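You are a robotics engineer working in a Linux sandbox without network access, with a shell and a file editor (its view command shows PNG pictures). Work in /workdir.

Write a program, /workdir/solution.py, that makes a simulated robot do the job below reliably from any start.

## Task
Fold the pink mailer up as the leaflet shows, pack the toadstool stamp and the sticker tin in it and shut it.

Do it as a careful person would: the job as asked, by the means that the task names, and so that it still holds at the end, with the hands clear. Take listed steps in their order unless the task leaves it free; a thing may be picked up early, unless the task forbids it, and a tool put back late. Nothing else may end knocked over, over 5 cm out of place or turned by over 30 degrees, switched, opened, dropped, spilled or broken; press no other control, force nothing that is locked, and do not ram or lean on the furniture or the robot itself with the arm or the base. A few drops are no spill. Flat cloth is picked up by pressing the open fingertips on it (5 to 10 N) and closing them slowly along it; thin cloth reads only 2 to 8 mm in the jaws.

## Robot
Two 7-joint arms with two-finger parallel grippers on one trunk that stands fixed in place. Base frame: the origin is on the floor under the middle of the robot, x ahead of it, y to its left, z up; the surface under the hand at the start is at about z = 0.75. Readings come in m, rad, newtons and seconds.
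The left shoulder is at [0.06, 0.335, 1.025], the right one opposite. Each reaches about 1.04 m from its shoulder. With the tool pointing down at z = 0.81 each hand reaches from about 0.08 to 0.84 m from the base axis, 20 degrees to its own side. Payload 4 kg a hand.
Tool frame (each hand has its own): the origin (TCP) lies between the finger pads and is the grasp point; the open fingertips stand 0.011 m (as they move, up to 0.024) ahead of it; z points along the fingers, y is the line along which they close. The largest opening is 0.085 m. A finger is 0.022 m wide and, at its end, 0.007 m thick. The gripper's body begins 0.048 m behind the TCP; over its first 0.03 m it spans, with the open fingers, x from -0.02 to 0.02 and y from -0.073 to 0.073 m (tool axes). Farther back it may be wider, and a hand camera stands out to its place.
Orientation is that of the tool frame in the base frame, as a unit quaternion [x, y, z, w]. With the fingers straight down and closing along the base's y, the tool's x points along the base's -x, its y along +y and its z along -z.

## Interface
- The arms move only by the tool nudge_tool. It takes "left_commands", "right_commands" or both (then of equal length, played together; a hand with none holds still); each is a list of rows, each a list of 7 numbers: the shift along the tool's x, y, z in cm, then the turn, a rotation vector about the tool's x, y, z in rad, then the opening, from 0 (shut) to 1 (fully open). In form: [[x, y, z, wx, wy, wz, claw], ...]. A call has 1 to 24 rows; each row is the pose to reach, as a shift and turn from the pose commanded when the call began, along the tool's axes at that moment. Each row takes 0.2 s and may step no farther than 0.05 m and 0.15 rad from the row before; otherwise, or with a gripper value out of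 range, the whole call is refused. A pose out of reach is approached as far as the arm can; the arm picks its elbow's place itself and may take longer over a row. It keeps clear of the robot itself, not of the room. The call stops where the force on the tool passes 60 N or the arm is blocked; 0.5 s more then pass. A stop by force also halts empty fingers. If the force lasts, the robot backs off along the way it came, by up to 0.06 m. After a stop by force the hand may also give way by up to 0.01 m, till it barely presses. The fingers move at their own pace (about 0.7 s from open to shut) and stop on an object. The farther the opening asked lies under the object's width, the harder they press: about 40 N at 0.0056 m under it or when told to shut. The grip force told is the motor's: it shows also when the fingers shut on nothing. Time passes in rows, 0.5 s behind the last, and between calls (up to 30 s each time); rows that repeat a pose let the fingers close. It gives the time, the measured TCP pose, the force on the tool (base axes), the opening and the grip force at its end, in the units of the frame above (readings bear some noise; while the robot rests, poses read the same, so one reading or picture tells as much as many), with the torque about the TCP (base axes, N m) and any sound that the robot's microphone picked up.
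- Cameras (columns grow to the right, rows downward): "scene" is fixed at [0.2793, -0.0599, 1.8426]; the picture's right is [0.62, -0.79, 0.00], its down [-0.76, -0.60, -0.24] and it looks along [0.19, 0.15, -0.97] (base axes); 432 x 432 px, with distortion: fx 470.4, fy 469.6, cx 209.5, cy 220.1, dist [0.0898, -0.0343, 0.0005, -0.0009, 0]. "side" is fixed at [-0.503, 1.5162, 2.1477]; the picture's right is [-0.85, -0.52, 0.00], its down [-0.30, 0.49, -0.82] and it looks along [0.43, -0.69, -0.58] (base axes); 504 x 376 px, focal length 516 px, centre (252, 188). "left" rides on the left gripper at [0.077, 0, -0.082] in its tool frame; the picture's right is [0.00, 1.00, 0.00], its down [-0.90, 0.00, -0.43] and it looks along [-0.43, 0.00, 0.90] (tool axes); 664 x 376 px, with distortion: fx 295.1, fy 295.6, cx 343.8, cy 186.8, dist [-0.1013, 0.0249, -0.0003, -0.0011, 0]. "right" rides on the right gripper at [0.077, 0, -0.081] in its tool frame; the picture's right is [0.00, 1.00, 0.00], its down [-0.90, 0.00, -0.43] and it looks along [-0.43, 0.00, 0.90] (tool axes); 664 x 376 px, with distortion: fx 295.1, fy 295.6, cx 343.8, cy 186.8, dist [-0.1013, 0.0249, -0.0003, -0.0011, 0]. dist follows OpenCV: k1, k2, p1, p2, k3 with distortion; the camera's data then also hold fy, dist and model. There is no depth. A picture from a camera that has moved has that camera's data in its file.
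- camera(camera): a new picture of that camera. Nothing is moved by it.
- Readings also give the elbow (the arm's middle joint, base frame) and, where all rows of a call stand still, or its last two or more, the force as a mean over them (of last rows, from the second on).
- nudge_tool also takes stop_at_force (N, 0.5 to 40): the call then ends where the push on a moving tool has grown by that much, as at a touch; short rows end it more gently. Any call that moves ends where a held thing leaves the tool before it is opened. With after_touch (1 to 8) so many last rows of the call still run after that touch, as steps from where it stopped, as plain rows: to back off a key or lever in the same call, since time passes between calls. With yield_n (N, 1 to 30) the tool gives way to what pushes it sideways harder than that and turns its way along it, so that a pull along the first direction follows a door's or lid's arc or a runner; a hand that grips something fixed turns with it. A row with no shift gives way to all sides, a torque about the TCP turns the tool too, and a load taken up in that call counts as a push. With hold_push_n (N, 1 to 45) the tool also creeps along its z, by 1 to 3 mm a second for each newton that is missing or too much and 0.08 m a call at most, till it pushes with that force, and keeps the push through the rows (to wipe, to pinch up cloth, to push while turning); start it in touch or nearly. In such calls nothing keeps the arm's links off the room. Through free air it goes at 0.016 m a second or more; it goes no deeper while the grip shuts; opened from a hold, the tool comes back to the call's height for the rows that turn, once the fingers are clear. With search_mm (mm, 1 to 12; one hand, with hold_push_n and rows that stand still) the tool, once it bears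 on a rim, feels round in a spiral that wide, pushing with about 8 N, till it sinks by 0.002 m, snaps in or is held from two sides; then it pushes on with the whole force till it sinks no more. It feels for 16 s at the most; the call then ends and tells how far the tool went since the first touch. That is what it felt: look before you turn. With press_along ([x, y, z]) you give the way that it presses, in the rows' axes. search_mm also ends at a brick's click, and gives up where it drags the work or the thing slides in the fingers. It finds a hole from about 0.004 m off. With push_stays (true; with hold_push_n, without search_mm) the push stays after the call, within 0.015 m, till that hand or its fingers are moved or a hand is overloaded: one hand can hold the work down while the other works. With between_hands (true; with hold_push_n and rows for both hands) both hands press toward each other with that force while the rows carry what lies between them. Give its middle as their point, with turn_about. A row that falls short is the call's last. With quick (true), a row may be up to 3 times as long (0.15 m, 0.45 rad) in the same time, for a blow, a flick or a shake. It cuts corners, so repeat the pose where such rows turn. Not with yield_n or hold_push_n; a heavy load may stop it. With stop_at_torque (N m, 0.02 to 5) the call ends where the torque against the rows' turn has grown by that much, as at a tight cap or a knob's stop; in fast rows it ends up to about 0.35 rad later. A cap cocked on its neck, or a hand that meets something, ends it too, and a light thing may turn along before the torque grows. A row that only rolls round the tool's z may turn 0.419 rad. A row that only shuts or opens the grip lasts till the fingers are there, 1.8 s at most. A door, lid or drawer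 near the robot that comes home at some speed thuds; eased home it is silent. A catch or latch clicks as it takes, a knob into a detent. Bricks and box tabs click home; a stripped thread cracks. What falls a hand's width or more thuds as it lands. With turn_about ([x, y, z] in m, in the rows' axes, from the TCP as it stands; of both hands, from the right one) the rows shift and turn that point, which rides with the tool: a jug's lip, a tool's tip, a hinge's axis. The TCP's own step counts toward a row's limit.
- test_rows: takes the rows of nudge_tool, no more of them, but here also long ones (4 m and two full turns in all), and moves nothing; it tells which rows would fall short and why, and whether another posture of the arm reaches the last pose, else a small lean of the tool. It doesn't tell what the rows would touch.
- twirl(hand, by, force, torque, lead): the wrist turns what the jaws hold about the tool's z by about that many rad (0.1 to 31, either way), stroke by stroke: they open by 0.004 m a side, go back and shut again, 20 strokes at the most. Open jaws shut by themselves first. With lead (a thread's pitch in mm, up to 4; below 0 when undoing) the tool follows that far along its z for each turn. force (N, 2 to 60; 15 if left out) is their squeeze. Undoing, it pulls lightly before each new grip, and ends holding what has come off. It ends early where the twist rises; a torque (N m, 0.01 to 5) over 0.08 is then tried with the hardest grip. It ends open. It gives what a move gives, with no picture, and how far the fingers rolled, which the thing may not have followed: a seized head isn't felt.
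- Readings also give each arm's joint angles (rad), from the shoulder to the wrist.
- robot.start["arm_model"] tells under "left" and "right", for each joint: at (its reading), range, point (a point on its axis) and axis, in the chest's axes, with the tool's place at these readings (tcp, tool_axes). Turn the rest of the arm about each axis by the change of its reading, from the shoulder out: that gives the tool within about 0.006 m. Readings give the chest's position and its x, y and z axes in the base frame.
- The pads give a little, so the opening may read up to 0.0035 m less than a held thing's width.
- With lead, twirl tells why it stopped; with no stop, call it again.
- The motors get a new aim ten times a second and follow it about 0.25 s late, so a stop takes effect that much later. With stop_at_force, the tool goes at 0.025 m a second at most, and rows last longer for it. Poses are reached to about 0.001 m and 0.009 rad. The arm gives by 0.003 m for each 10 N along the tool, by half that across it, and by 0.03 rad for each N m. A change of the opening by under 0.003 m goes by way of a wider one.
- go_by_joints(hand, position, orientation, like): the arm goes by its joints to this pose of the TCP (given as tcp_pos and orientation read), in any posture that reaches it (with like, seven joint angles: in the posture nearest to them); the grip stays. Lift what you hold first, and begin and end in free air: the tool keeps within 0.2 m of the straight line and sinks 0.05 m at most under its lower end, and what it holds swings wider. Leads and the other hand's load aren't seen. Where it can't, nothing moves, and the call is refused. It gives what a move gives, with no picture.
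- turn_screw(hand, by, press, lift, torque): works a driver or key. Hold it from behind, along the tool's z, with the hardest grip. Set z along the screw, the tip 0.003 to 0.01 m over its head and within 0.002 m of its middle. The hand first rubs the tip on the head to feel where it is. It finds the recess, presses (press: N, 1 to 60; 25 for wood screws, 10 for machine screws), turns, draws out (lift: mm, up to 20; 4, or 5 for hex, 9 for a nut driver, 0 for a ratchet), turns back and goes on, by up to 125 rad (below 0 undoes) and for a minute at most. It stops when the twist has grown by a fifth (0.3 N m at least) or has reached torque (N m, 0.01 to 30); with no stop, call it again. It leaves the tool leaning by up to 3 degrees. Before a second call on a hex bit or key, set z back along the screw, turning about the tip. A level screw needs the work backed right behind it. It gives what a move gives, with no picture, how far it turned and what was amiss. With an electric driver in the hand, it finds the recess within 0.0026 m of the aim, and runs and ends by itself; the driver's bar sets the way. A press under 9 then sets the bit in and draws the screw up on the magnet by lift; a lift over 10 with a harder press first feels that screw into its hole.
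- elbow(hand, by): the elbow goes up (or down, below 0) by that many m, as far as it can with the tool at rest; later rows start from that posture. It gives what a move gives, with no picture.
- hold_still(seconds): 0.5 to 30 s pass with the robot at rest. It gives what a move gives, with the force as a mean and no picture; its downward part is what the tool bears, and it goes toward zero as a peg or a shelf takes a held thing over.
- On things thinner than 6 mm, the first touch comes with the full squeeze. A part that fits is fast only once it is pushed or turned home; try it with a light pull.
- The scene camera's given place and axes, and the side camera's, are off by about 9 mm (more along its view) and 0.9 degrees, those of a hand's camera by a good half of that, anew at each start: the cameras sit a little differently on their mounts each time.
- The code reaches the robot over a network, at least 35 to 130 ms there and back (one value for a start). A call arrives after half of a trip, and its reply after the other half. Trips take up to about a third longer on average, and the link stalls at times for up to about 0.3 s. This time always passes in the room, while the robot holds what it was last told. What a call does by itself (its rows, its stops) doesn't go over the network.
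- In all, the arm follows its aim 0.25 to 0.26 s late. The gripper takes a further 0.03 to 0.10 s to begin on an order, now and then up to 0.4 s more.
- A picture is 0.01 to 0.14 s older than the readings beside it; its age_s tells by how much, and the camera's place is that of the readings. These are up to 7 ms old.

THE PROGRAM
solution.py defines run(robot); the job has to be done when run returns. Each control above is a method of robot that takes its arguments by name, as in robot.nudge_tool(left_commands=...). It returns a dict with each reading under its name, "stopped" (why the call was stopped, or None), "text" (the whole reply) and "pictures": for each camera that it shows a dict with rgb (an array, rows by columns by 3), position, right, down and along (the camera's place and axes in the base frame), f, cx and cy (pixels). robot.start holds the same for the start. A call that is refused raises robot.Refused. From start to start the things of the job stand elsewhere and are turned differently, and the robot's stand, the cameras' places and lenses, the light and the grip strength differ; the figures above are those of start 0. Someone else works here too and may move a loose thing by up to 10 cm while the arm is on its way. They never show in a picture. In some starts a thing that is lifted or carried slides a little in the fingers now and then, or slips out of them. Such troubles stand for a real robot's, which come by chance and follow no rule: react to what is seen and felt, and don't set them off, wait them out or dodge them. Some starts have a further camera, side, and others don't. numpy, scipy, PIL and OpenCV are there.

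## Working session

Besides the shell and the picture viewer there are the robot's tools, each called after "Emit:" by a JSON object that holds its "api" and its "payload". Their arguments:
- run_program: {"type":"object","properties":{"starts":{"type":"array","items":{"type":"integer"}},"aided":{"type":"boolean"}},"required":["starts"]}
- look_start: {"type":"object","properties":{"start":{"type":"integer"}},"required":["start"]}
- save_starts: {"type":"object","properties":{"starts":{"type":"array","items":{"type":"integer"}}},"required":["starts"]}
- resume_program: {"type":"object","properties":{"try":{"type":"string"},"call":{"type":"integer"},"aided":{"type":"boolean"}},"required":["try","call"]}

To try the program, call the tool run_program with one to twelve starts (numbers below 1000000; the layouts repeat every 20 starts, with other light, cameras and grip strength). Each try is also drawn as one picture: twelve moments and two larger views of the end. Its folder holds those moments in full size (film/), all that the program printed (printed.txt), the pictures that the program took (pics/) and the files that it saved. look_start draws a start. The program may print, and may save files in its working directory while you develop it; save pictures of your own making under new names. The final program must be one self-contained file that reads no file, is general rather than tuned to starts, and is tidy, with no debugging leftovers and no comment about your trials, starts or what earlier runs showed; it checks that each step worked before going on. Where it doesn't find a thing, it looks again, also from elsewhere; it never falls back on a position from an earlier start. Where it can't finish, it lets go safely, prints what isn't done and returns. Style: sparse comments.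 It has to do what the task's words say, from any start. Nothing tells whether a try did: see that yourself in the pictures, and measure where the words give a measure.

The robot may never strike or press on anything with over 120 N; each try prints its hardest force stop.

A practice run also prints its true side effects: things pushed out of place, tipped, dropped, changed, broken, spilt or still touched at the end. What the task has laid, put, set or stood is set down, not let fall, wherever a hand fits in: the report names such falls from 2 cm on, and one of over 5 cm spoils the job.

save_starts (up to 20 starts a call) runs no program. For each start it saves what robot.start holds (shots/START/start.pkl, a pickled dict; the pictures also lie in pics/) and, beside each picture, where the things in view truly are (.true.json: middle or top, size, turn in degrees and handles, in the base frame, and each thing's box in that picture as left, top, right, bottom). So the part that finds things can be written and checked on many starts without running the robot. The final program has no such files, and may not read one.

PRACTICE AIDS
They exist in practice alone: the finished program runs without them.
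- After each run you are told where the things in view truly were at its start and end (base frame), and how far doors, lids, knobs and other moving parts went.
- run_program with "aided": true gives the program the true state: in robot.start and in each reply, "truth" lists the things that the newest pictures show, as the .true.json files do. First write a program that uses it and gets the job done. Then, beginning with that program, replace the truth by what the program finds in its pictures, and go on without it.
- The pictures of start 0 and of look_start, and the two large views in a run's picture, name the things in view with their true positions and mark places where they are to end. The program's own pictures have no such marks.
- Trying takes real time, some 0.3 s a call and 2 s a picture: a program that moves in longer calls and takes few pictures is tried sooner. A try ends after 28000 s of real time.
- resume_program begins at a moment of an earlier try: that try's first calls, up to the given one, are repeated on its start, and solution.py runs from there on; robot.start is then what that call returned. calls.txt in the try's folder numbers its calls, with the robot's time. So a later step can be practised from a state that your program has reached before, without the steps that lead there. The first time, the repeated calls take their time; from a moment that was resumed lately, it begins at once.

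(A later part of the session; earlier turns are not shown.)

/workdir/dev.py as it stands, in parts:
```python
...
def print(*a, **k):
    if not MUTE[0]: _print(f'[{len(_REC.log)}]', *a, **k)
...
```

```bash
cd /workdir; ls; cat core.py; cat dbg.py; cat fold.py; cat exp.py; cat mk.sh; cat dev.py
```

```text
__pycache__
core.py
dbg.py
dev.py
exp.py
fold.py
geo.py
lib0.py
mk.sh
pics
runs
shots
solution.py
start0
tab.py
tools.py
top.py
v
import numpy as np
import cv2
from scipy.spatial.transform import Rotation

RIGHT, LEFT = 1, -1
NAME = {RIGHT: 'right', LEFT: 'left'}
FULL_OPENING = 85.4


class Failed(Exception):
    pass


def vec(*a):
    return np.array(a, float)


def rot(axis, degrees):
    axis = np.asarray(axis, float)
    return Rotation.from_rotvec(axis / np.linalg.norm(axis) * np.radians(degrees)).as_matrix()


def cs(degrees):
    return np.cos(np.radians(degrees)), np.sin(np.radians(degrees))


U, V, W = np.eye(3)


def tip_length(opening):
    """How far the fingertips stand ahead of the TCP (mm)."""
    return np.sqrt(57.5 ** 2 - (37 - (FULL_OPENING - opening) / 2) ** 2) - 33


def attitude(out=0.0, back=0.0, azimuth=90.0):
    """Axes of a right hand leaning to +u and +v, its camera turned from +v toward -u."""
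    lean = Rotation.from_rotvec(np.radians([-back, out, 0])).as_matrix()
    return lean @ rot(W, azimuth) @ np.array([V, U, -W]).T


def attitude_angles(R):
    axis = np.cross(W, -R[:, 2])
    size = np.linalg.norm(axis)
    lean = axis * np.arctan2(size, -R[2, 2]) / max(size, 1e-12)
    x = Rotation.from_rotvec(-lean).apply(R[:, 0].copy())
    azimuth = (np.degrees(np.arctan2(-x[0], x[1])) + 120) % 360 - 120
    return vec(np.degrees(lean[1]), -np.degrees(lean[0]), azimuth)


class Pose:
    """Middle of the fingertips, tool axes and opening of a hand (mm; a left hand is mirrored)."""

    def __init__(self, at, R, opening=0.0, point=(0, 0, 0)):
        self.R = R if np.ndim(R) == 2 else attitude(*R)
        self.tip = np.asarray(at, float) - self.R @ np.asarray(point, float)
        self.opening = opening

    def moved(self, u=0.0, v=0.0, w=0.0, along=0.0, opening=None):
        return Pose(self.tip + vec(u, v, w) + along * self.R[:, 2], self.R,
                    self.opening if opening is None else opening)

    def lowest(self):
        return self.tip[2] - 11 * abs(self.R[2, 0]) - (self.opening / 2 + 7) * abs(self.R[2, 1])

    def at_height(self, w):
        return self.moved(w=w - self.lowest())


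class Frame:
    """A place on the table: u to the right, v ahead (the mailer's lid side), w up, in mm."""

    def __init__(self, x, y, z, turn=0.0):
        self.origin = vec(x, y, z)
        self.turn = turn
        self.R = rot(W, turn - 90)

    def to_world(self, p):
        return self.origin + np.asarray(p, float) @ self.R.T / 1000

    def to_local(self, p):
        return (np.asarray(p, float) - self.origin) @ self.R * 1000


class Arms:
    def __init__(self, robot, frame):
        self.robot = robot
        self.frame = frame
        self.reading = robot.start
        self.aim = {s: self.tcp(s) for s in NAME}
        self.opening = {s: min(self.width(s), FULL_OPENING) for s in NAME}
        self.heard = []
        self.lost_hold = False

    def tcp(self, s):
        return (vec(*self.reading[NAME[s] + '_tcp_pos']),
                Rotation.from_quat(self.reading[NAME[s] + '_orientation']).as_matrix())

    def width(self, s):
        return self.reading[NAME[s] + '_grip_width'] * 1000

    def force(self, s):
        f = self.reading.get(NAME[s] + '_mean force', self.reading[NAME[s] + '_force'])
        return vec(*f) @ self.frame.R * vec(s, 1, 1)

    def to_pose(self, s, p, R, opening):
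        tip = self.frame.to_local(p + R[:, 2] * tip_length(opening) / 1000) * vec(s, 1, 1)
        return Pose(tip, np.diag([s, 1, 1]) @ self.frame.R.T @ R @ np.diag([1, s, 1]), opening)

    def from_pose(self, s, pose):
        R = self.frame.R @ np.diag([s, 1, 1]) @ pose.R @ np.diag([1, s, 1])
        tip = self.frame.to_world(pose.tip * vec(s, 1, 1))
        return tip - R[:, 2] * tip_length(pose.opening) / 1000, R, pose.opening

    def aimed(self, s):
        return self.to_pose(s, *self.aim[s], self.opening[s])

    def measured(self, s):
        return self.to_pose(s, *self.tcp(s), min(self.width(s), FULL_OPENING))

    def track(self, s, poses, step=30.0, turn=7.0):
        """Rows of at most `step` mm and `turn` degrees through the poses."""
        rows, a = [], self.aimed(s)
        for b in poses:
            ea, eb = attitude_angles(a.R), attitude_angles(b.R)
            n = max(1, int(np.ceil(max(np.linalg.norm(b.tip - a.tip) / step,
                                       np.linalg.norm(eb - ea) / turn) - 1e-6)))
            for t in np.arange(1, n + 1) / n:
                between = Pose(a.tip + t * (b.tip - a.tip), ea + t * (eb - ea),
                               a.opening + t * (b.opening - a.opening))
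                rows.append(self.from_pose(s, between))
            a = b
        return rows

    def commands(self, s, rows):
        p0, R0 = self.aim[s]
        return [[*map(float, (p - p0) @ R0 * 100), *map(float, Rotation.from_matrix(R0.T @ R).as_rotvec()),
                 float(np.clip(opening / FULL_OPENING, 0, 1))] for p, R, opening in rows]

    def play(self, tracks, rest=0, **options):
        n = max(map(len, tracks.values())) + rest
        tracks = {s: t + t[-1:] * (n - len(t)) for s, t in tracks.items()}
        while n:
            m = min(n, 24)
            rows = {NAME[s] + '_commands': self.commands(s, t[:m]) for s, t in tracks.items()}
            self.reading = self.robot.nudge_tool(**rows, **options)
            for s, t in tracks.items():
                self.aim[s], self.opening[s] = t[m - 1][:2], t[m - 1][2]
            note(self)
            stopped = self.reading['stopped']
            if stopped:
                for s in tracks:
                    self.aim[s] = self.tcp(s)
                raise Failed(stopped)
            n -= m
            tracks = {s: t[m:] for s, t in tracks.items()}

    def move(self, s, *poses, step=30.0, turn=7.0, rest=0):
        self.play({s: self.track(s, poses, step, turn)}, rest)

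    def move_both(self, paths, step=30.0, turn=7.0, rest=0):
        self.play({s: self.track(s, poses, step, turn) for s, poses in paths.items()}, rest)

np.set_printoptions(precision=2, suppress=True, linewidth=160)
KNOWN = ('stopped', 'text', 'time', 'tcp_pos', 'orientation', '_force', 'torque', 'grip_width', 'joint angles', 'elbow', 'chest', 'truth', 'pictures', 'joints allow', 'mean force')
def note(a):
    for k, v in a.reading.items():
        if not any(x in k for x in KNOWN): print('  !!', k[:30], str(v)[:150])
    if a.reading['stopped']: print('  STOP', a.reading['stopped'][:120])
def truth(r):
    return {t['name'].replace('pink mailer ', ''): t for t in r.get('truth', [])}
def angles(r):
    T = truth(r); m = T.get('pink mailer')
    return (f"{m['centre']} {m['yaw']:.0f} t{m['tilt']} " if m else '') + ' '.join(f"{''.join(w[0] for w in k.split())}={t['now']:.0f}" for k, t in sorted(T.items()) if 'now' in t and abs(t['now']) > 0.9)
def true_frame(r):
    m = truth(r)['pink mailer']
    return Frame(*m['centre'][:2], 0.75, m['yaw'] + 90)
def rep(a, s, tag, joints=False):
    p = a.measured(s)
    print(tag, NAME[s][0], p.tip.round(1), 'F', a.force(s).round(1), angles(a.reading), *( [np.round(a.reading[NAME[s] + '_joint angles'], 1), a.reading[NAME[s] + '_elbow']] if joints else []))


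HALF_WIDTH, HALF_DEPTH, WALL, CARD = 88.3, 53.5, 59.0, 3.0
CLEAR = Pose((270, -20, 230), (10, 0, 110))


def press(arms, s, u, v, lean, depth=9.0):
    pose = Pose((u, v, 0), lean).at_height(CARD)
    arms.move(s, pose.moved(along=-110), pose.moved(along=-12))
    arms.move(s, pose.moved(w=-depth), step=6)
    rep(arms, s, 'press', True)


def let_go(arms, s, distance=110.0):
    arms.move(s, arms.aimed(s).moved(w=14), arms.aimed(s).moved(w=14, along=-distance))


def hinged(angle, radius, depth=0.0):
    """(outward, up) of a point of a flap that has turned up by angle; depth is toward its outside."""
    c, s = cs(angle)
    return vec(radius * c + depth * s, CARD / 2 + radius * s - depth * c)


def raise_back_wall(arms, s):
    press(arms, -s, 20, -20, (30, 0, 90), 11)
    gap = 18.0
    far, near = vec(11, gap / 2 + 3.5, 0), vec(11, -gap / 2 - 3.5, 0)
    R0 = attitude(0, 0, 90)
    if (R0 @ far)[1] < 0:
        far, near = near, far
    def hand(yaw=0, roll=0, tilt=0, angle=0):
        return rot(U, angle) @ rot(V, tilt) @ rot(W, yaw) @ rot(U, roll) @ R0
    start = Pose((132, 187, -0.8), hand(6), gap, far)
    arms.move(s, start.moved(w=80), start.moved(w=8))
    arms.move(s, start, start.moved(u=-8), step=3, rest=2); rep(arms, s, 'in', True)
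    arms.move(s, Pose((124, 187, 10), hand(6, 21), gap, far), step=1.2, turn=3.5, rest=2); rep(arms, s, 'roll')
    arms.move(s, Pose((124, 163.5, 1), hand(-6, 21), gap, near), step=2, turn=3, rest=2); rep(arms, s, 'yaw')
    def under_wing(angle, tilt, roll, margin, push, opening):
        out, up = hinged(angle, 122, CARD / 2)
        return Pose((127 - push, HALF_DEPTH + out, up), hand(0, roll, tilt, angle), opening, (11, 0, -margin))
    arms.move(s, under_wing(6, 15, 8, 7, 2, gap), under_wing(12, 40, 0, 12, 1, gap), step=4, turn=5, rest=2); rep(arms, s, 'ramp', True)
    arms.move(s, *[under_wing(a, 45 + a / 8, -a * 0.45, 17, 2, 8) for a in range(20, 51, 5)], rest=2); rep(arms, s, '50', True)
    arms.move(s, *[under_wing(a, 45 + a / 8, -a * 0.45, 17, 2, 8) for a in range(55, 96, 5)], rest=2); rep(arms, s, '95', True)
    back = [under_wing(a, 45 + a / 8, -a * 0.45, 17, 2, 8) for a in range(90, 29, -10)]
    arms.move(s, *back, back[-1].moved(u=40), Pose((200, 170, 200), (20, 0, 90))); rep(arms, s, 'off', True)
    arms.robot.camera(camera='scene')
    let_go(arms, -s, 80)
    press(arms, -s, 132, -20, (35, 0, 90), 11)

    def behind(angle, radius, u=-10):
        out, up = hinged(angle, radius, CARD / 2)
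        return Pose((u, HALF_DEPTH + out + 7, up), (10, 0, 90))
    def at_top(angle):
        out, up = hinged(angle, 215, CARD / 2)
        return Pose((-10, HALF_DEPTH + out + 7, up - 22), (10, 0, 90))
    start = at_top(30)
    arms.move(s, start.moved(w=130), at_top(35).moved(w=45, v=5), at_top(35).moved(w=20)); rep(arms, s, 'top', True)
    arc = [at_top(a) for a in range(42, 91, 6)] + [behind(a, r) for a, r in ((96, 190), (103, 180), (110, 165), (118, 150), (126, 130), (133, 100))]
    arms.move(s, *arc[:9], rest=2); rep(arms, s, '90')
    arms.move(s, *arc[9:], rest=2); rep(arms, s, '133')
    low = behind(135, 50, 10)
    arms.move(s, low, step=15, rest=2); rep(arms, s, '135', True)
    for d in (10, 16, 22):
        arms.move(s, low.moved(w=-d, v=-d * 0.25), step=4, rest=2); rep(arms, s, f'down{d}')
    arms.move(s, low, *arc[:3:-1], at_top(62).moved(w=60), step=30); rep(arms, s, 'off')
    arms.robot.camera(camera='scene')


def run(robot):
    arms = Arms(robot, Frame(0.426, -0.031, 0.75, -2.2))
    arms.move_both({RIGHT: [CLEAR], LEFT: [CLEAR]})
    robot.camera(camera='scene')
    raise_back_wall(arms, RIGHT)
#!/bin/bash
# usage: mk.sh "files" [try call]
cd /workdir
if [ -n "$2" ]; then R="REPLAY = ('$2', $3)"; else R="REPLAY = None"; fi
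( cat $1; echo; echo "$R"; cat dev.py ) > solution.py
python3 -m py_compile solution.py


# ---- development harness ----
import pickle, os, traceback
class Rec:
    def __init__(s, robot):
        s.r = robot; s.Refused = robot.Refused; s.log = []; s.old = []; s.start = robot.start
        if REPLAY:
            d = pickle.load(open(f'/workdir/runs/{REPLAY[0]}/log.pkl', 'rb'))
            s.start = d['start']; s.old = d['log'][:REPLAY[1]]
    def __getattr__(s, name):
        def call(**kw):
            i = len(s.log)
            if i < len(s.old):
                n, k, r = s.old[i]
                if n != name: raise RuntimeError(f'replay mismatch at {i + 1}: {n} vs {name}')
                if i == len(s.old) - 1: MUTE[0] = False
            else:
                try: r = getattr(s.r, name)(**kw)
                except s.Refused as e: r = 'refused: ' + str(e)
            s.log.append((name, kw, r))
            if isinstance(r, str): raise s.Refused(r)
            return r
        return call
MUTE = [bool(REPLAY)]
_print = print
def print(*a, **k):
    if not MUTE[0]: _print(f'[{len(_REC.log)}]', *a, **k)
_run = run
def run(robot):
    global _REC
    _REC = Rec(robot)
    try: _run(_REC)
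    except Exception: _print(traceback.format_exc()[-1200:])
    finally: pickle.dump({'start': _REC.start, 'log': _REC.log}, open('log.pkl', 'wb'))
```

```bash
cd /workdir; cat tools.py; cat geo.py; ls runs; ls start0/pics
```

```text
import cv2, numpy as np, pickle, json, glob
def up(p,out,s=3,box=None):
    im=cv2.imread(p)
    if box: im=im[box[1]:box[3],box[0]:box[2]]
    cv2.imwrite(out,cv2.resize(im,None,fx=s,fy=s,interpolation=cv2.INTER_CUBIC))
def mont(ps,out,cols=4,s=1.0,lab=None):
    ims=[cv2.imread(p) if isinstance(p,str) else p for p in ps]
    ims=[cv2.resize(i,None,fx=s,fy=s,interpolation=cv2.INTER_AREA if s<1 else cv2.INTER_CUBIC) for i in ims]
    h=max(i.shape[0] for i in ims);w=max(i.shape[1] for i in ims)
    rows=(len(ims)+cols-1)//cols
    M=np.zeros((rows*h,cols*w,3),np.uint8)
    for k,i in enumerate(ims):
        i=i.copy()
        cv2.putText(i,str(lab[k] if lab else k),(3,16),0,0.55,(0,255,255),2)
        M[k//cols*h:k//cols*h+i.shape[0],k%cols*w:k%cols*w+i.shape[1]]=i
    cv2.imwrite(out,M)
import pickle, numpy as np, cv2
from scipy.spatial.transform import Rotation as Rot
from scipy.optimize import least_squares
from scipy.ndimage import map_coordinates
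from lib0 import *
d=pickle.load(open('runs/015_start5/log.pkl','rb'))
P=[r['pictures']['left'] for n,k,r in d['log'] if n=='camera' and k['camera']=='left']
def proj(p,X,m):
    R=np.array([p['right'],p['down'],p['along']])
    c=(X-p['position'])@R.T
    c=Rot.from_rotvec(m[3:]).apply(c)+m[:3]
    x=c[:,0]/c[:,2];y=c[:,1]/c[:,2];r=x*x+y*y;k1,k2,p1,p2,k3=p['dist']
    s=1+k1*r+k2*r*r
    return np.stack([p['f']*(x*s+2*p1*x*y+p2*(r+2*x*x))+p['cx'],p['fy']*(y*s+p1*(r+2*y*y)+2*p2*x*y)+p['cy']],1)
F=Frame([0.426,-0.031],-92.2)
def pink(im):
    f=im.astype(np.float32)+1
    return (f[...,2]-f[...,1])/f.sum(2)
def grid(res):
    u=np.arange(-230,230,res);v=np.arange(285,-130,-res);U,V=np.meshgrid(u,v)
    return U.shape,F.o+np.stack([U.ravel(),V.ravel(),np.full(U.size,3.)],1)/1000@F.R.T
def valid(q): return (q[:,0]>3)&(q[:,0]<660)&(q[:,1]>3)&(q[:,1]<232)
m=np.zeros(6)
for sg,res in ((5,4),(2,3),(1,2)):
    sh,X=grid(res)
    I=[cv2.GaussianBlur(np.clip(pink(p['rgb']),-0.07,0.0),(0,0),sg) for p in P]
    W=np.array([valid(proj(p,X,m)) for p in P]).astype(float)
    def f(m):
        A=np.array([map_coordinates(i,proj(p,X,m).T[::-1],order=1) for i,p in zip(I,P)])
        mu=(A*W).sum(0)/np.maximum(W.sum(0),1)
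        return ((A-mu)*W).ravel()
    r=least_squares(f,m,diff_step=None,x_scale=[.001]*3+[.004]*3,max_nfev=12,loss='soft_l1',f_scale=0.01);m=r.x;print(m,r.cost)
sh,X=grid(0.25)
acc=np.zeros((*sh,3));ws=np.zeros(sh)
for p in P:
    q=proj(p,X,m);w=valid(q)/np.linalg.norm(X-p['position'],axis=1)**6
    im=cv2.remap(p['rgb'],q[:,0].reshape(sh).astype('f4'),q[:,1].reshape(sh).astype('f4'),cv2.INTER_CUBIC)
    w=w.reshape(sh);acc+=im*w[...,None];ws+=w
M=(acc/np.maximum(ws,1e-9)[...,None]).astype(np.uint8)[...,::-1].copy()
cv2.imwrite('v/mosaic.png',M)
for x in range(-220,221,20):
    cv2.line(M,((x+230)*4,0),((x+230)*4,14),(255,255,255),1);cv2.putText(M,str(x),((x+230)*4-14,28),0,0.45,(0,0,0),1)
for y in range(-120,281,20):
    cv2.line(M,(0,(285-y)*4),(14,(285-y)*4),(255,255,255),1);cv2.putText(M,str(y),(16,(285-y)*4+4),0,0.45,(0,0,0),1)
cv2.imwrite('v/a.png',M)
002_start5
003_start5
004_start5
005_start5
006_start5
007_start5
008_start5
009_start5
010_start5
011_start5
012_start5
013_start5
014_start5
015_start5
000_left.json
000_left.png
000_right.json
000_right.png
000_scene.json
000_scene.png
000_side.json
000_side.png
```

Emit:
{"api": "run_program", "payload": {"starts": [5], "aided": true}}

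```text
start 5: the program ran to its end; ended at 29 s after 12 calls; force stops 0; side effects: mailer is still touched; picture: runs/016_start5/film.png
truly, at the start (base frame, m): pink mailer middle [0.426, -0.031, 0.751], turned -92.0 degrees; toadstool stamp middle [0.508, 0.376, 0.759], turned -102.0 degrees; pink mailer inside top [0.43, -0.031, 0.753], turned -92.0 degrees; sticker tin middle [0.428, -0.413, 0.758], turned -43.0 degrees; pink mailer right inner wall middle [0.419, -0.214, 0.751], turned to 0.0 degrees (shut 90.0, open 0.0); pink mailer left inner wall middle [0.433, 0.152, 0.751], turned to 0.0 degrees (shut 90.0, open 0.0); pink mailer left back ear middle [0.512, 0.074, 0.751], turned to 0.0 degrees (shut 90.0, open 0.0); pink mailer left wall top middle [0.432, 0.12, 0.751], turned to 0.0 degrees (shut 90.0, open 0.0); pink mailer right wall top middle [0.42, -0.182, 0.751], turned to 0.0 degrees (shut 90.0, open 0.0); pink mailer left outer wall middle [0.431, 0.087, 0.751], turned to -0.0 degrees (shut 90.0, open 0.0); pink mailer right back ear middle [0.503, -0.142, 0.751], turned to 0.0 degrees (shut 90.0, open 0.0); pink mailer left lid wing middle [0.595, 0.061, 0.751], turned to 0.0 degrees (shut 90.0, open 0.0); pink mailer right outer wall middle [0.421, -0.149, 0.751], turned to -0.0 degrees (shut 90.0, open 0.0); pink mailer right lid wing middle [0.587, -0.136, 0.751], turned to 0.0 degrees (shut 90.0, open 0.0); pink mailer right front ear middle [0.34, -0.136, 0.751], turned to -0.0 degrees (shut 90.0, open 0.0); pink mailer left front ear middle [0.349, 0.081, 0.751], turned to -0.0 degrees (shut 90.0, open 0.0)
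truly, at the end (base frame, m): pink mailer middle [0.429, -0.032, 0.751], turned -91.0 degrees; toadstool stamp middle [0.508, 0.376, 0.759], turned -102.0 degrees; pink mailer inside top [0.433, -0.032, 0.753], turned -91.0 degrees; sticker tin middle [0.428, -0.413, 0.758], turned -43.0 degrees; pink mailer front wall middle [0.346, -0.031, 0.752], turned to 0.0 degrees (shut 90.0, open 0.0); pink mailer left outer wall middle [0.43, 0.086, 0.752], turned to 0.0 degrees (shut 90.0, open 0.0); pink mailer left front ear middle [0.348, 0.077, 0.752], turned to 0.0 degrees (shut 90.0, open 0.0); pink mailer back wall middle [0.512, -0.033, 0.751], turned to 0.0 degrees (shut 90.0, open 0.0); pink mailer right back ear middle [0.509, -0.142, 0.752], turned to 0.1 degrees (shut 90.0, open 0.0); pink mailer left wall top middle [0.431, 0.119, 0.752], turned to -0.0 degrees (shut 90.0, open 0.0); pink mailer right lid wing middle [0.592, -0.133, 0.752], turned to -0.3 degrees (shut 90.0, open 0.0); pink mailer left back ear middle [0.512, 0.075, 0.751], turned to 0.0 degrees (shut 90.0, open 0.0); pink mailer left inner wall middle [0.431, 0.151, 0.752], turned to -0.0 degrees (shut 90.0, open 0.0); pink mailer right outer wall middle [0.427, -0.15, 0.752], turned to 0.0 degrees (shut 90.0, open 0.0); pink mailer right wall top middle [0.427, -0.183, 0.752], turned to -0.0 degrees (shut 90.0, open 0.0); pink mailer right front ear middle [0.346, -0.14, 0.752], turned to 0.0 degrees (shut 90.0, open 0.0)
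truly, parts that move: pink mailer right inner wall turns from 90 (shut) to 0 (open) degrees: 0 at the start, 0 to 0 on the way, -0 at the end; pink mailer left inner wall turns from 90 (shut) to 0 (open) degrees: 0 at the start, 0 to 0 on the way, -0 at the end; pink mailer left back ear turns from 90 (shut) to 0 (open) degrees: 0 at the start, 0 to 0 on the way, 0 at the end; pink mailer left wall top turns from 90 (shut) to 0 (open) degrees: 0 at the start, 0 to 0 on the way, -0 at the end; pink mailer right wall top turns from 90 (shut) to 0 (open) degrees: 0 at the start, 0 to 0 on the way, -0 at the end; pink mailer left outer wall turns from 90 (shut) to 0 (open) degrees: -0 at the start, -0 to -0 on the way, 0 at the end; pink mailer right back ear turns from 90 (shut) to 0 (open) degrees: 0 at the start, 0 to 0.1 on the way, 0.1 at the end; pink mailer left lid wing turns from 90 (shut) to 0 (open) degrees: 0 at the start, 0 to 0 on the way, 0 at the end
[4] press l [ 22.9 -20.    7.4] F [ 7.7 -4.7 23.1] [0.426, -0.031, 0.751] -92 t0  [ 0.1  0.8 -0.6  2.  -0.4  0.2  1.6] [0.3652, 0.3165, 1.315]
[6] in r [139.6 176.5  -0.3] F [5.4 0.4 2.4] [0.427, -0.032, 0.751] -92 t0  [-0.   1.  -0.6  1.4  0.6  0.9  0.9] [0.4053, -0.3434, 1.265]
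[7] roll r [136.7 175.6   5.5] F [ 0.2 -0.1 -0. ] [0.427, -0.032, 0.751] -92 t0 rlw=1
[8] yaw r [138.6 174.3   5.9] F [ 3.3  1.2 -0.1] [0.427, -0.032, 0.751] -92 t0 rlw=1
[9] ramp r [127.1 176.4  10.3] F [ 0.2 -0.2  0.4] [0.428, -0.032, 0.751] -91 t0  [-0.7  1.3 -1.1  1.7  0.7  0.5  1.2] [0.3606, -0.5905, 1.1587]
[10] 50 r [119.4 141.9  77.6] F [ 0.4 -0.3  0.1] [0.428, -0.032, 0.751] -91 t0  [-0.8  1.3 -1.3  1.9  0.8  0.5  1.5] [0.3167, -0.6361, 1.1557]
[11]   !! the right upper arm leant on s 
[11] 95 r [120.8  61.6 112.3] F [ 0.4 -0.2  0. ] [0.429, -0.032, 0.751] -91 t0  [-0.5  0.6 -0.6  2.4  0.8 -0.5  1.8] [0.2695, -0.4602, 1.3634]
[12]   !! the right upper arm leant on s 
[12]   !! hardest press of base, trunk o 58 N
[12]   !! stops so far 1
[12]   STOP stopped in row 9 (right hand): the arm was blocked (upper arm on something outside); the commanded pose is now the measu
Traceback (most recent call last):
  File "solution.py", line 287, in run
    try: _run(_REC)
         ~~~~^^^^^^
  File "solution.py", line 252, in run
    raise_back_wall(arms, RIGHT)
    ~~~~~~~~~~~~~~~^^^^^^^^^^^^^
  File "solution.py", line 224, in raise_back_wall
    arms.move(s, *back, back[-1].moved(u=40), Pose((200, 170, 200), (20, 0, 90))); rep(arms, s, 'off', True)
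    ~~~~~~~~~^^^^^^^^^^^^^^^^^^^^^^^^^^^^^^^^^^^^^^^^^^^^^^^^^^^^^^^^^^^^^^^^^^^^
  File "solution.py", line 158, in move
    self.play({s: self.track(s, poses, step, turn)}, rest)
    ~~~~~~~~~^^^^^^^^^^^^^^^^^^^^^^^^^^^^^^^^^^^^^^^^^^^^^
  File "solution.py", line 153, in play
    raise Failed(stopped)
<run_path>.Failed: stopped in row 9 (right hand): the arm was blocked (upper arm on something outside); the commanded pose is now the measured one
```

View /workdir/v/a.png

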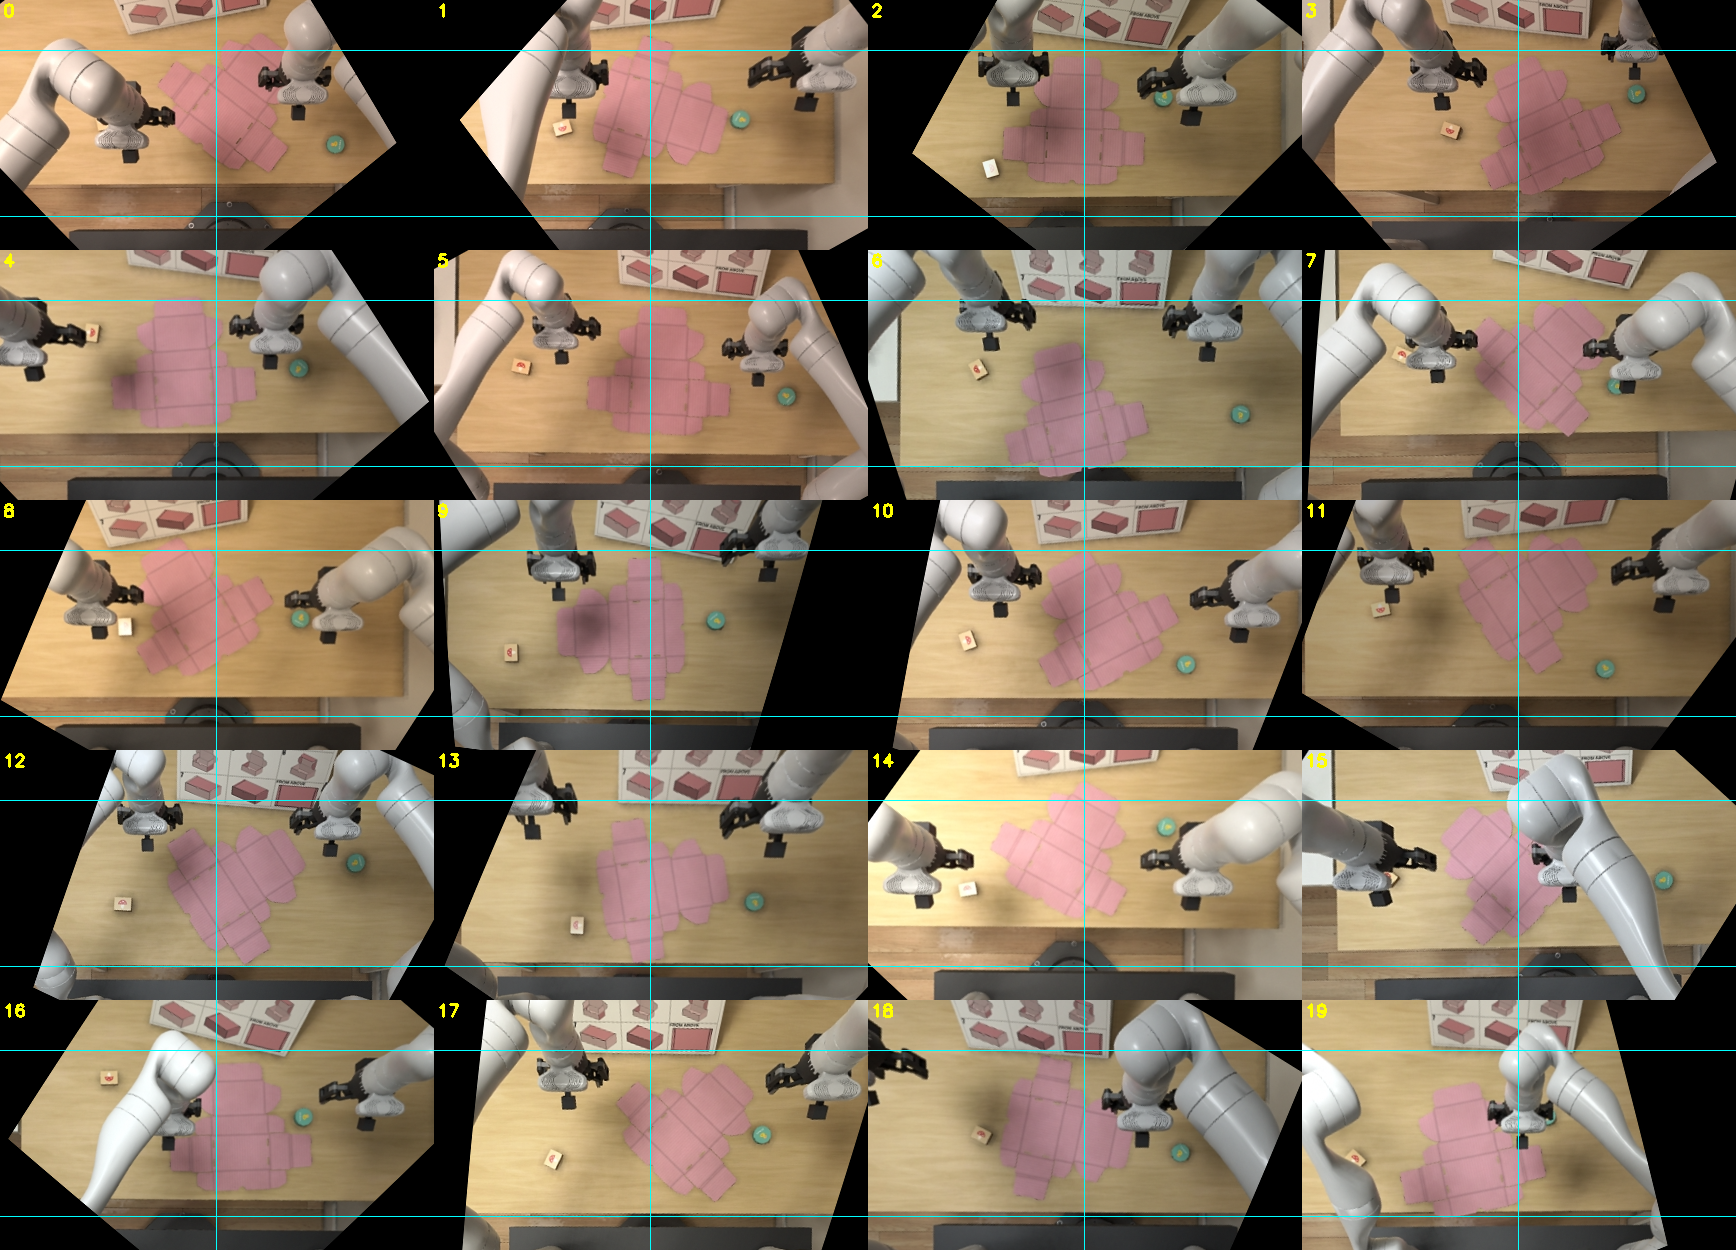

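View /workdir/runs/016_start5/film.png

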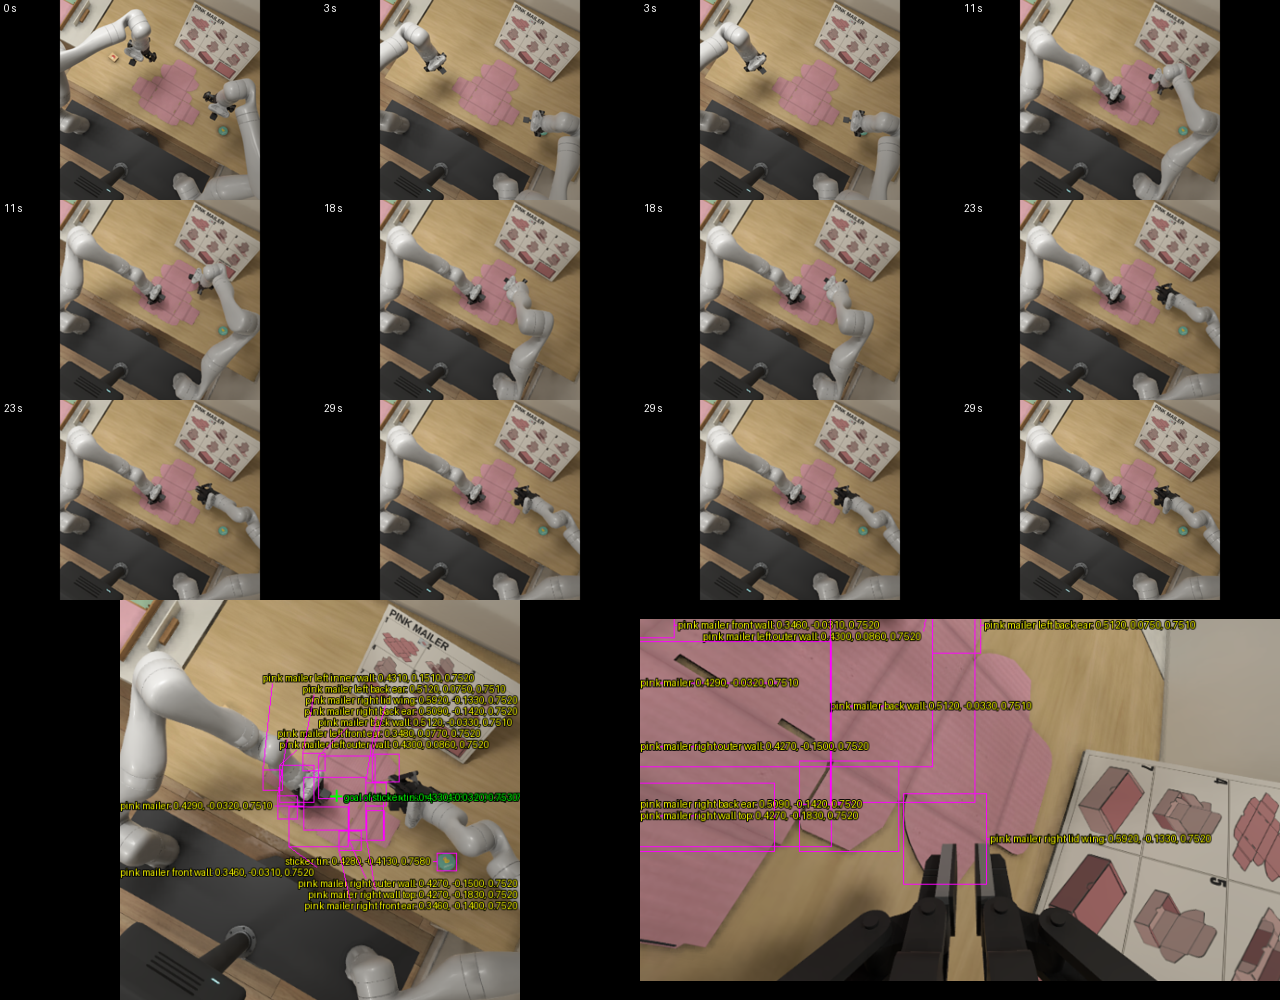

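```bash
cd /workdir; python3 -c "
import pickle
d=pickle.load(open('runs/016_start5/log.pkl','rb'))
for n,k,r in d['log'][-2:]:
    print({a:b for a,b in r.items() if a not in ('truth','pictures','text')})
print(d['start']['arm_model'])
"; ls runs/016_start5/film; ls shots/5 shots/5/pics
```

```text
{'stopped': None, 'time': 26.3, 'left_tcp_pos': [0.4086, 0.0035, 0.7786], 'left_orientation': [-0.669, 0.697, -0.181, -0.184], 'left_force': [-2.0, 5.9, 22.3], 'left_mean force': [-1.91, 6.5, 22.75], 'left_wrist_torque': [0.14, 0.02, -0.01], 'left_grip_width': 0.0, 'left_grip_force': 23.2, 'left_joint angles': [0.059, 0.824, -0.569, 2.032, -0.426, 0.169, 1.599], 'left_elbow': [0.3677, 0.3176, 1.3105], 'right_tcp_pos': [0.4711, -0.1687, 0.878], 'right_orientation': [0.261, 0.867, 0.393, 0.161], 'right_force': [-0.8, 0.3, 0.9], 'right_mean force': [-0.26, -0.36, 0.04], 'right_wrist_torque': [0.0, 0.0, 0.05], 'right_grip_width': 0.0088, 'right_grip_force': 0.0, 'right_joint angles': [-0.546, 0.637, -0.613, 2.435, 0.833, -0.506, 1.819], 'right_elbow': [0.2695, -0.4602, 1.3634], "right joints allow a turn about the tool's z of": [6.283, -1.571], 'the right upper arm leant on something, up to 6 N': '', 'chest position': [-0.0003, 0.0002, 1.0248], 'chest axes': [[1.0, 0.0, 0.0004], [0.0, 1.0, -0.0001], [-0.0004, 0.0001, 1.0]]}
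{'stopped': 'stopped in row 9 (right hand): the arm was blocked (upper arm on something outside); the commanded pose is now the measured one', 'time': 28.8, 'left_tcp_pos': [0.4087, 0.0027, 0.779], 'left_orientation': [-0.668, 0.698, -0.184, -0.183], 'left_force': [-2.1, 4.0, 7.4], 'left_wrist_torque': [0.04, 0.06, 0.01], 'left_grip_width': 0.0, 'left_grip_force': 23.1, 'left_joint angles': [0.056, 0.827, -0.578, 2.033, -0.422, 0.162, 1.599], 'left_elbow': [0.3698, 0.3193, 1.3145], 'right_tcp_pos': [0.5405, -0.1698, 0.8594], 'right_orientation': [0.404, 0.819, 0.406, -0.033], 'right_force': [0.2, 2.6, -0.3], 'right_wrist_torque': [-0.1, 0.01, -0.06], 'right_grip_width': 0.0088, 'right_grip_force': 0.1, 'right_joint angles': [-0.873, 1.22, -1.302, 1.991, 0.998, 0.382, 1.463], 'right_elbow': [0.3045, -0.6405, 1.1735], "right joints allow a turn about the tool's z of": [6.283, -1.92], 'the right upper arm leant on something, up to 63 N': '', 'chest position': [-0.0006, 0.0006, 1.0246], 'chest axes': [[1.0, 0.0001, 0.0005], [-0.0001, 1.0, -0.0007], [-0.0005, 0.0007, 1.0]], 'hardest press of base, trunk or arm so far': '58 N', 'stops so far': 1, 'stopped in row 9 (right hand)': 'the arm was blocked (upper arm on something outside); the commanded pose is now the measured one'}
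{'left': {'at': [-0.02409, 0.51382, -0.62919, 1.30708, 0.29723, 1.41319, 2.55237], 'range': [[-3.05433, 3.05433], [-2.19911, 2.19911], [-3.05433, 3.05433], [0.03491, 2.53073], [-3.05433, 3.05433], [-2.04204, 2.04204], [-3.05433, 3.05433]], 'point': [[0.06, 0.33, -0.1284], [0.0599, 0.3354, 0.0], [0.1631, 0.3442, 0.1832], [0.2633, 0.3415, 0.3683], [0.4314, 0.222, 0.3375], [0.5183, 0.1637, 0.3209], [0.5182, 0.1636, 0.1534]], 'axis': [[0.0, 0.0, -1.0], [-0.0241, 0.9997, 0.0], [0.4913, 0.0119, 0.8709], [0.4928, 0.8207, -0.2892], [0.8214, -0.5485, -0.1566], [0.5553, 0.8316, 0.0], [0.0002, -0.0001, -1.0]], 'slides': [False, False, False, False, False, False, False], 'tcp': [0.5183, 0.1635, 0.0114], 'tool_axes': [[-1.0, -0.0004, -0.0002], [-0.0004, 1.0, -0.0001], [0.0002, -0.0001, -1.0]]}, 'right': {'at': [-0.61121, 0.56985, -1.26903, 1.52961, 0.54611, 1.44409, 2.45987], 'range': [[-3.05433, 3.05433], [-2.19911, 2.19911], [-3.05433, 3.05433], [0.03491, 2.53073], [-3.05433, 3.05433], [-2.04204, 2.04204], [-3.05433, 3.05433]], 'point': [[0.06, -0.33, -0.1284], [0.0569, -0.3344, 0.0], [0.1462, -0.4048, 0.1771], [0.2361, -0.4654, 0.3575], [0.3935, -0.3306, 0.3347], [0.475, -0.2643, 0.3214], [0.475, -0.2641, 0.1539]], 'axis': [[0.0, 0.0, 1.0], [0.5738, 0.819, 0.0], [-0.4419, 0.3096, -0.842], [-0.4879, 0.7047, 0.5152], [-0.7704, -0.6251, 0.1255], [-0.6301, 0.7765, -0.0002], [-0.0007, -0.0003, 1.0]], 'slides': [False, False, False, False, False, False, False], 'tcp': [0.4751, -0.264, 0.0119], 'tool_axes': [[-1.0, 0.0, -0.0007], [0.0, 1.0, 0.0003], [0.0007, 0.0003, -1.0]]}}
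00_0s.png
01_3s.png
02_3s.png
03_11s.png
04_11s.png
05_18s.png
06_18s.png
07_23s.png
08_23s.png
09_29s.png
10_29s.png
11_29s.png
shots/5:
pics
start.pkl

shots/5/pics:
000_left.json
000_left.png
000_left.true.json
000_right.json
000_right.png
000_right.true.json
000_scene.json
000_scene.png
000_scene.true.json
000_side.json
000_side.png
000_side.true.json
```

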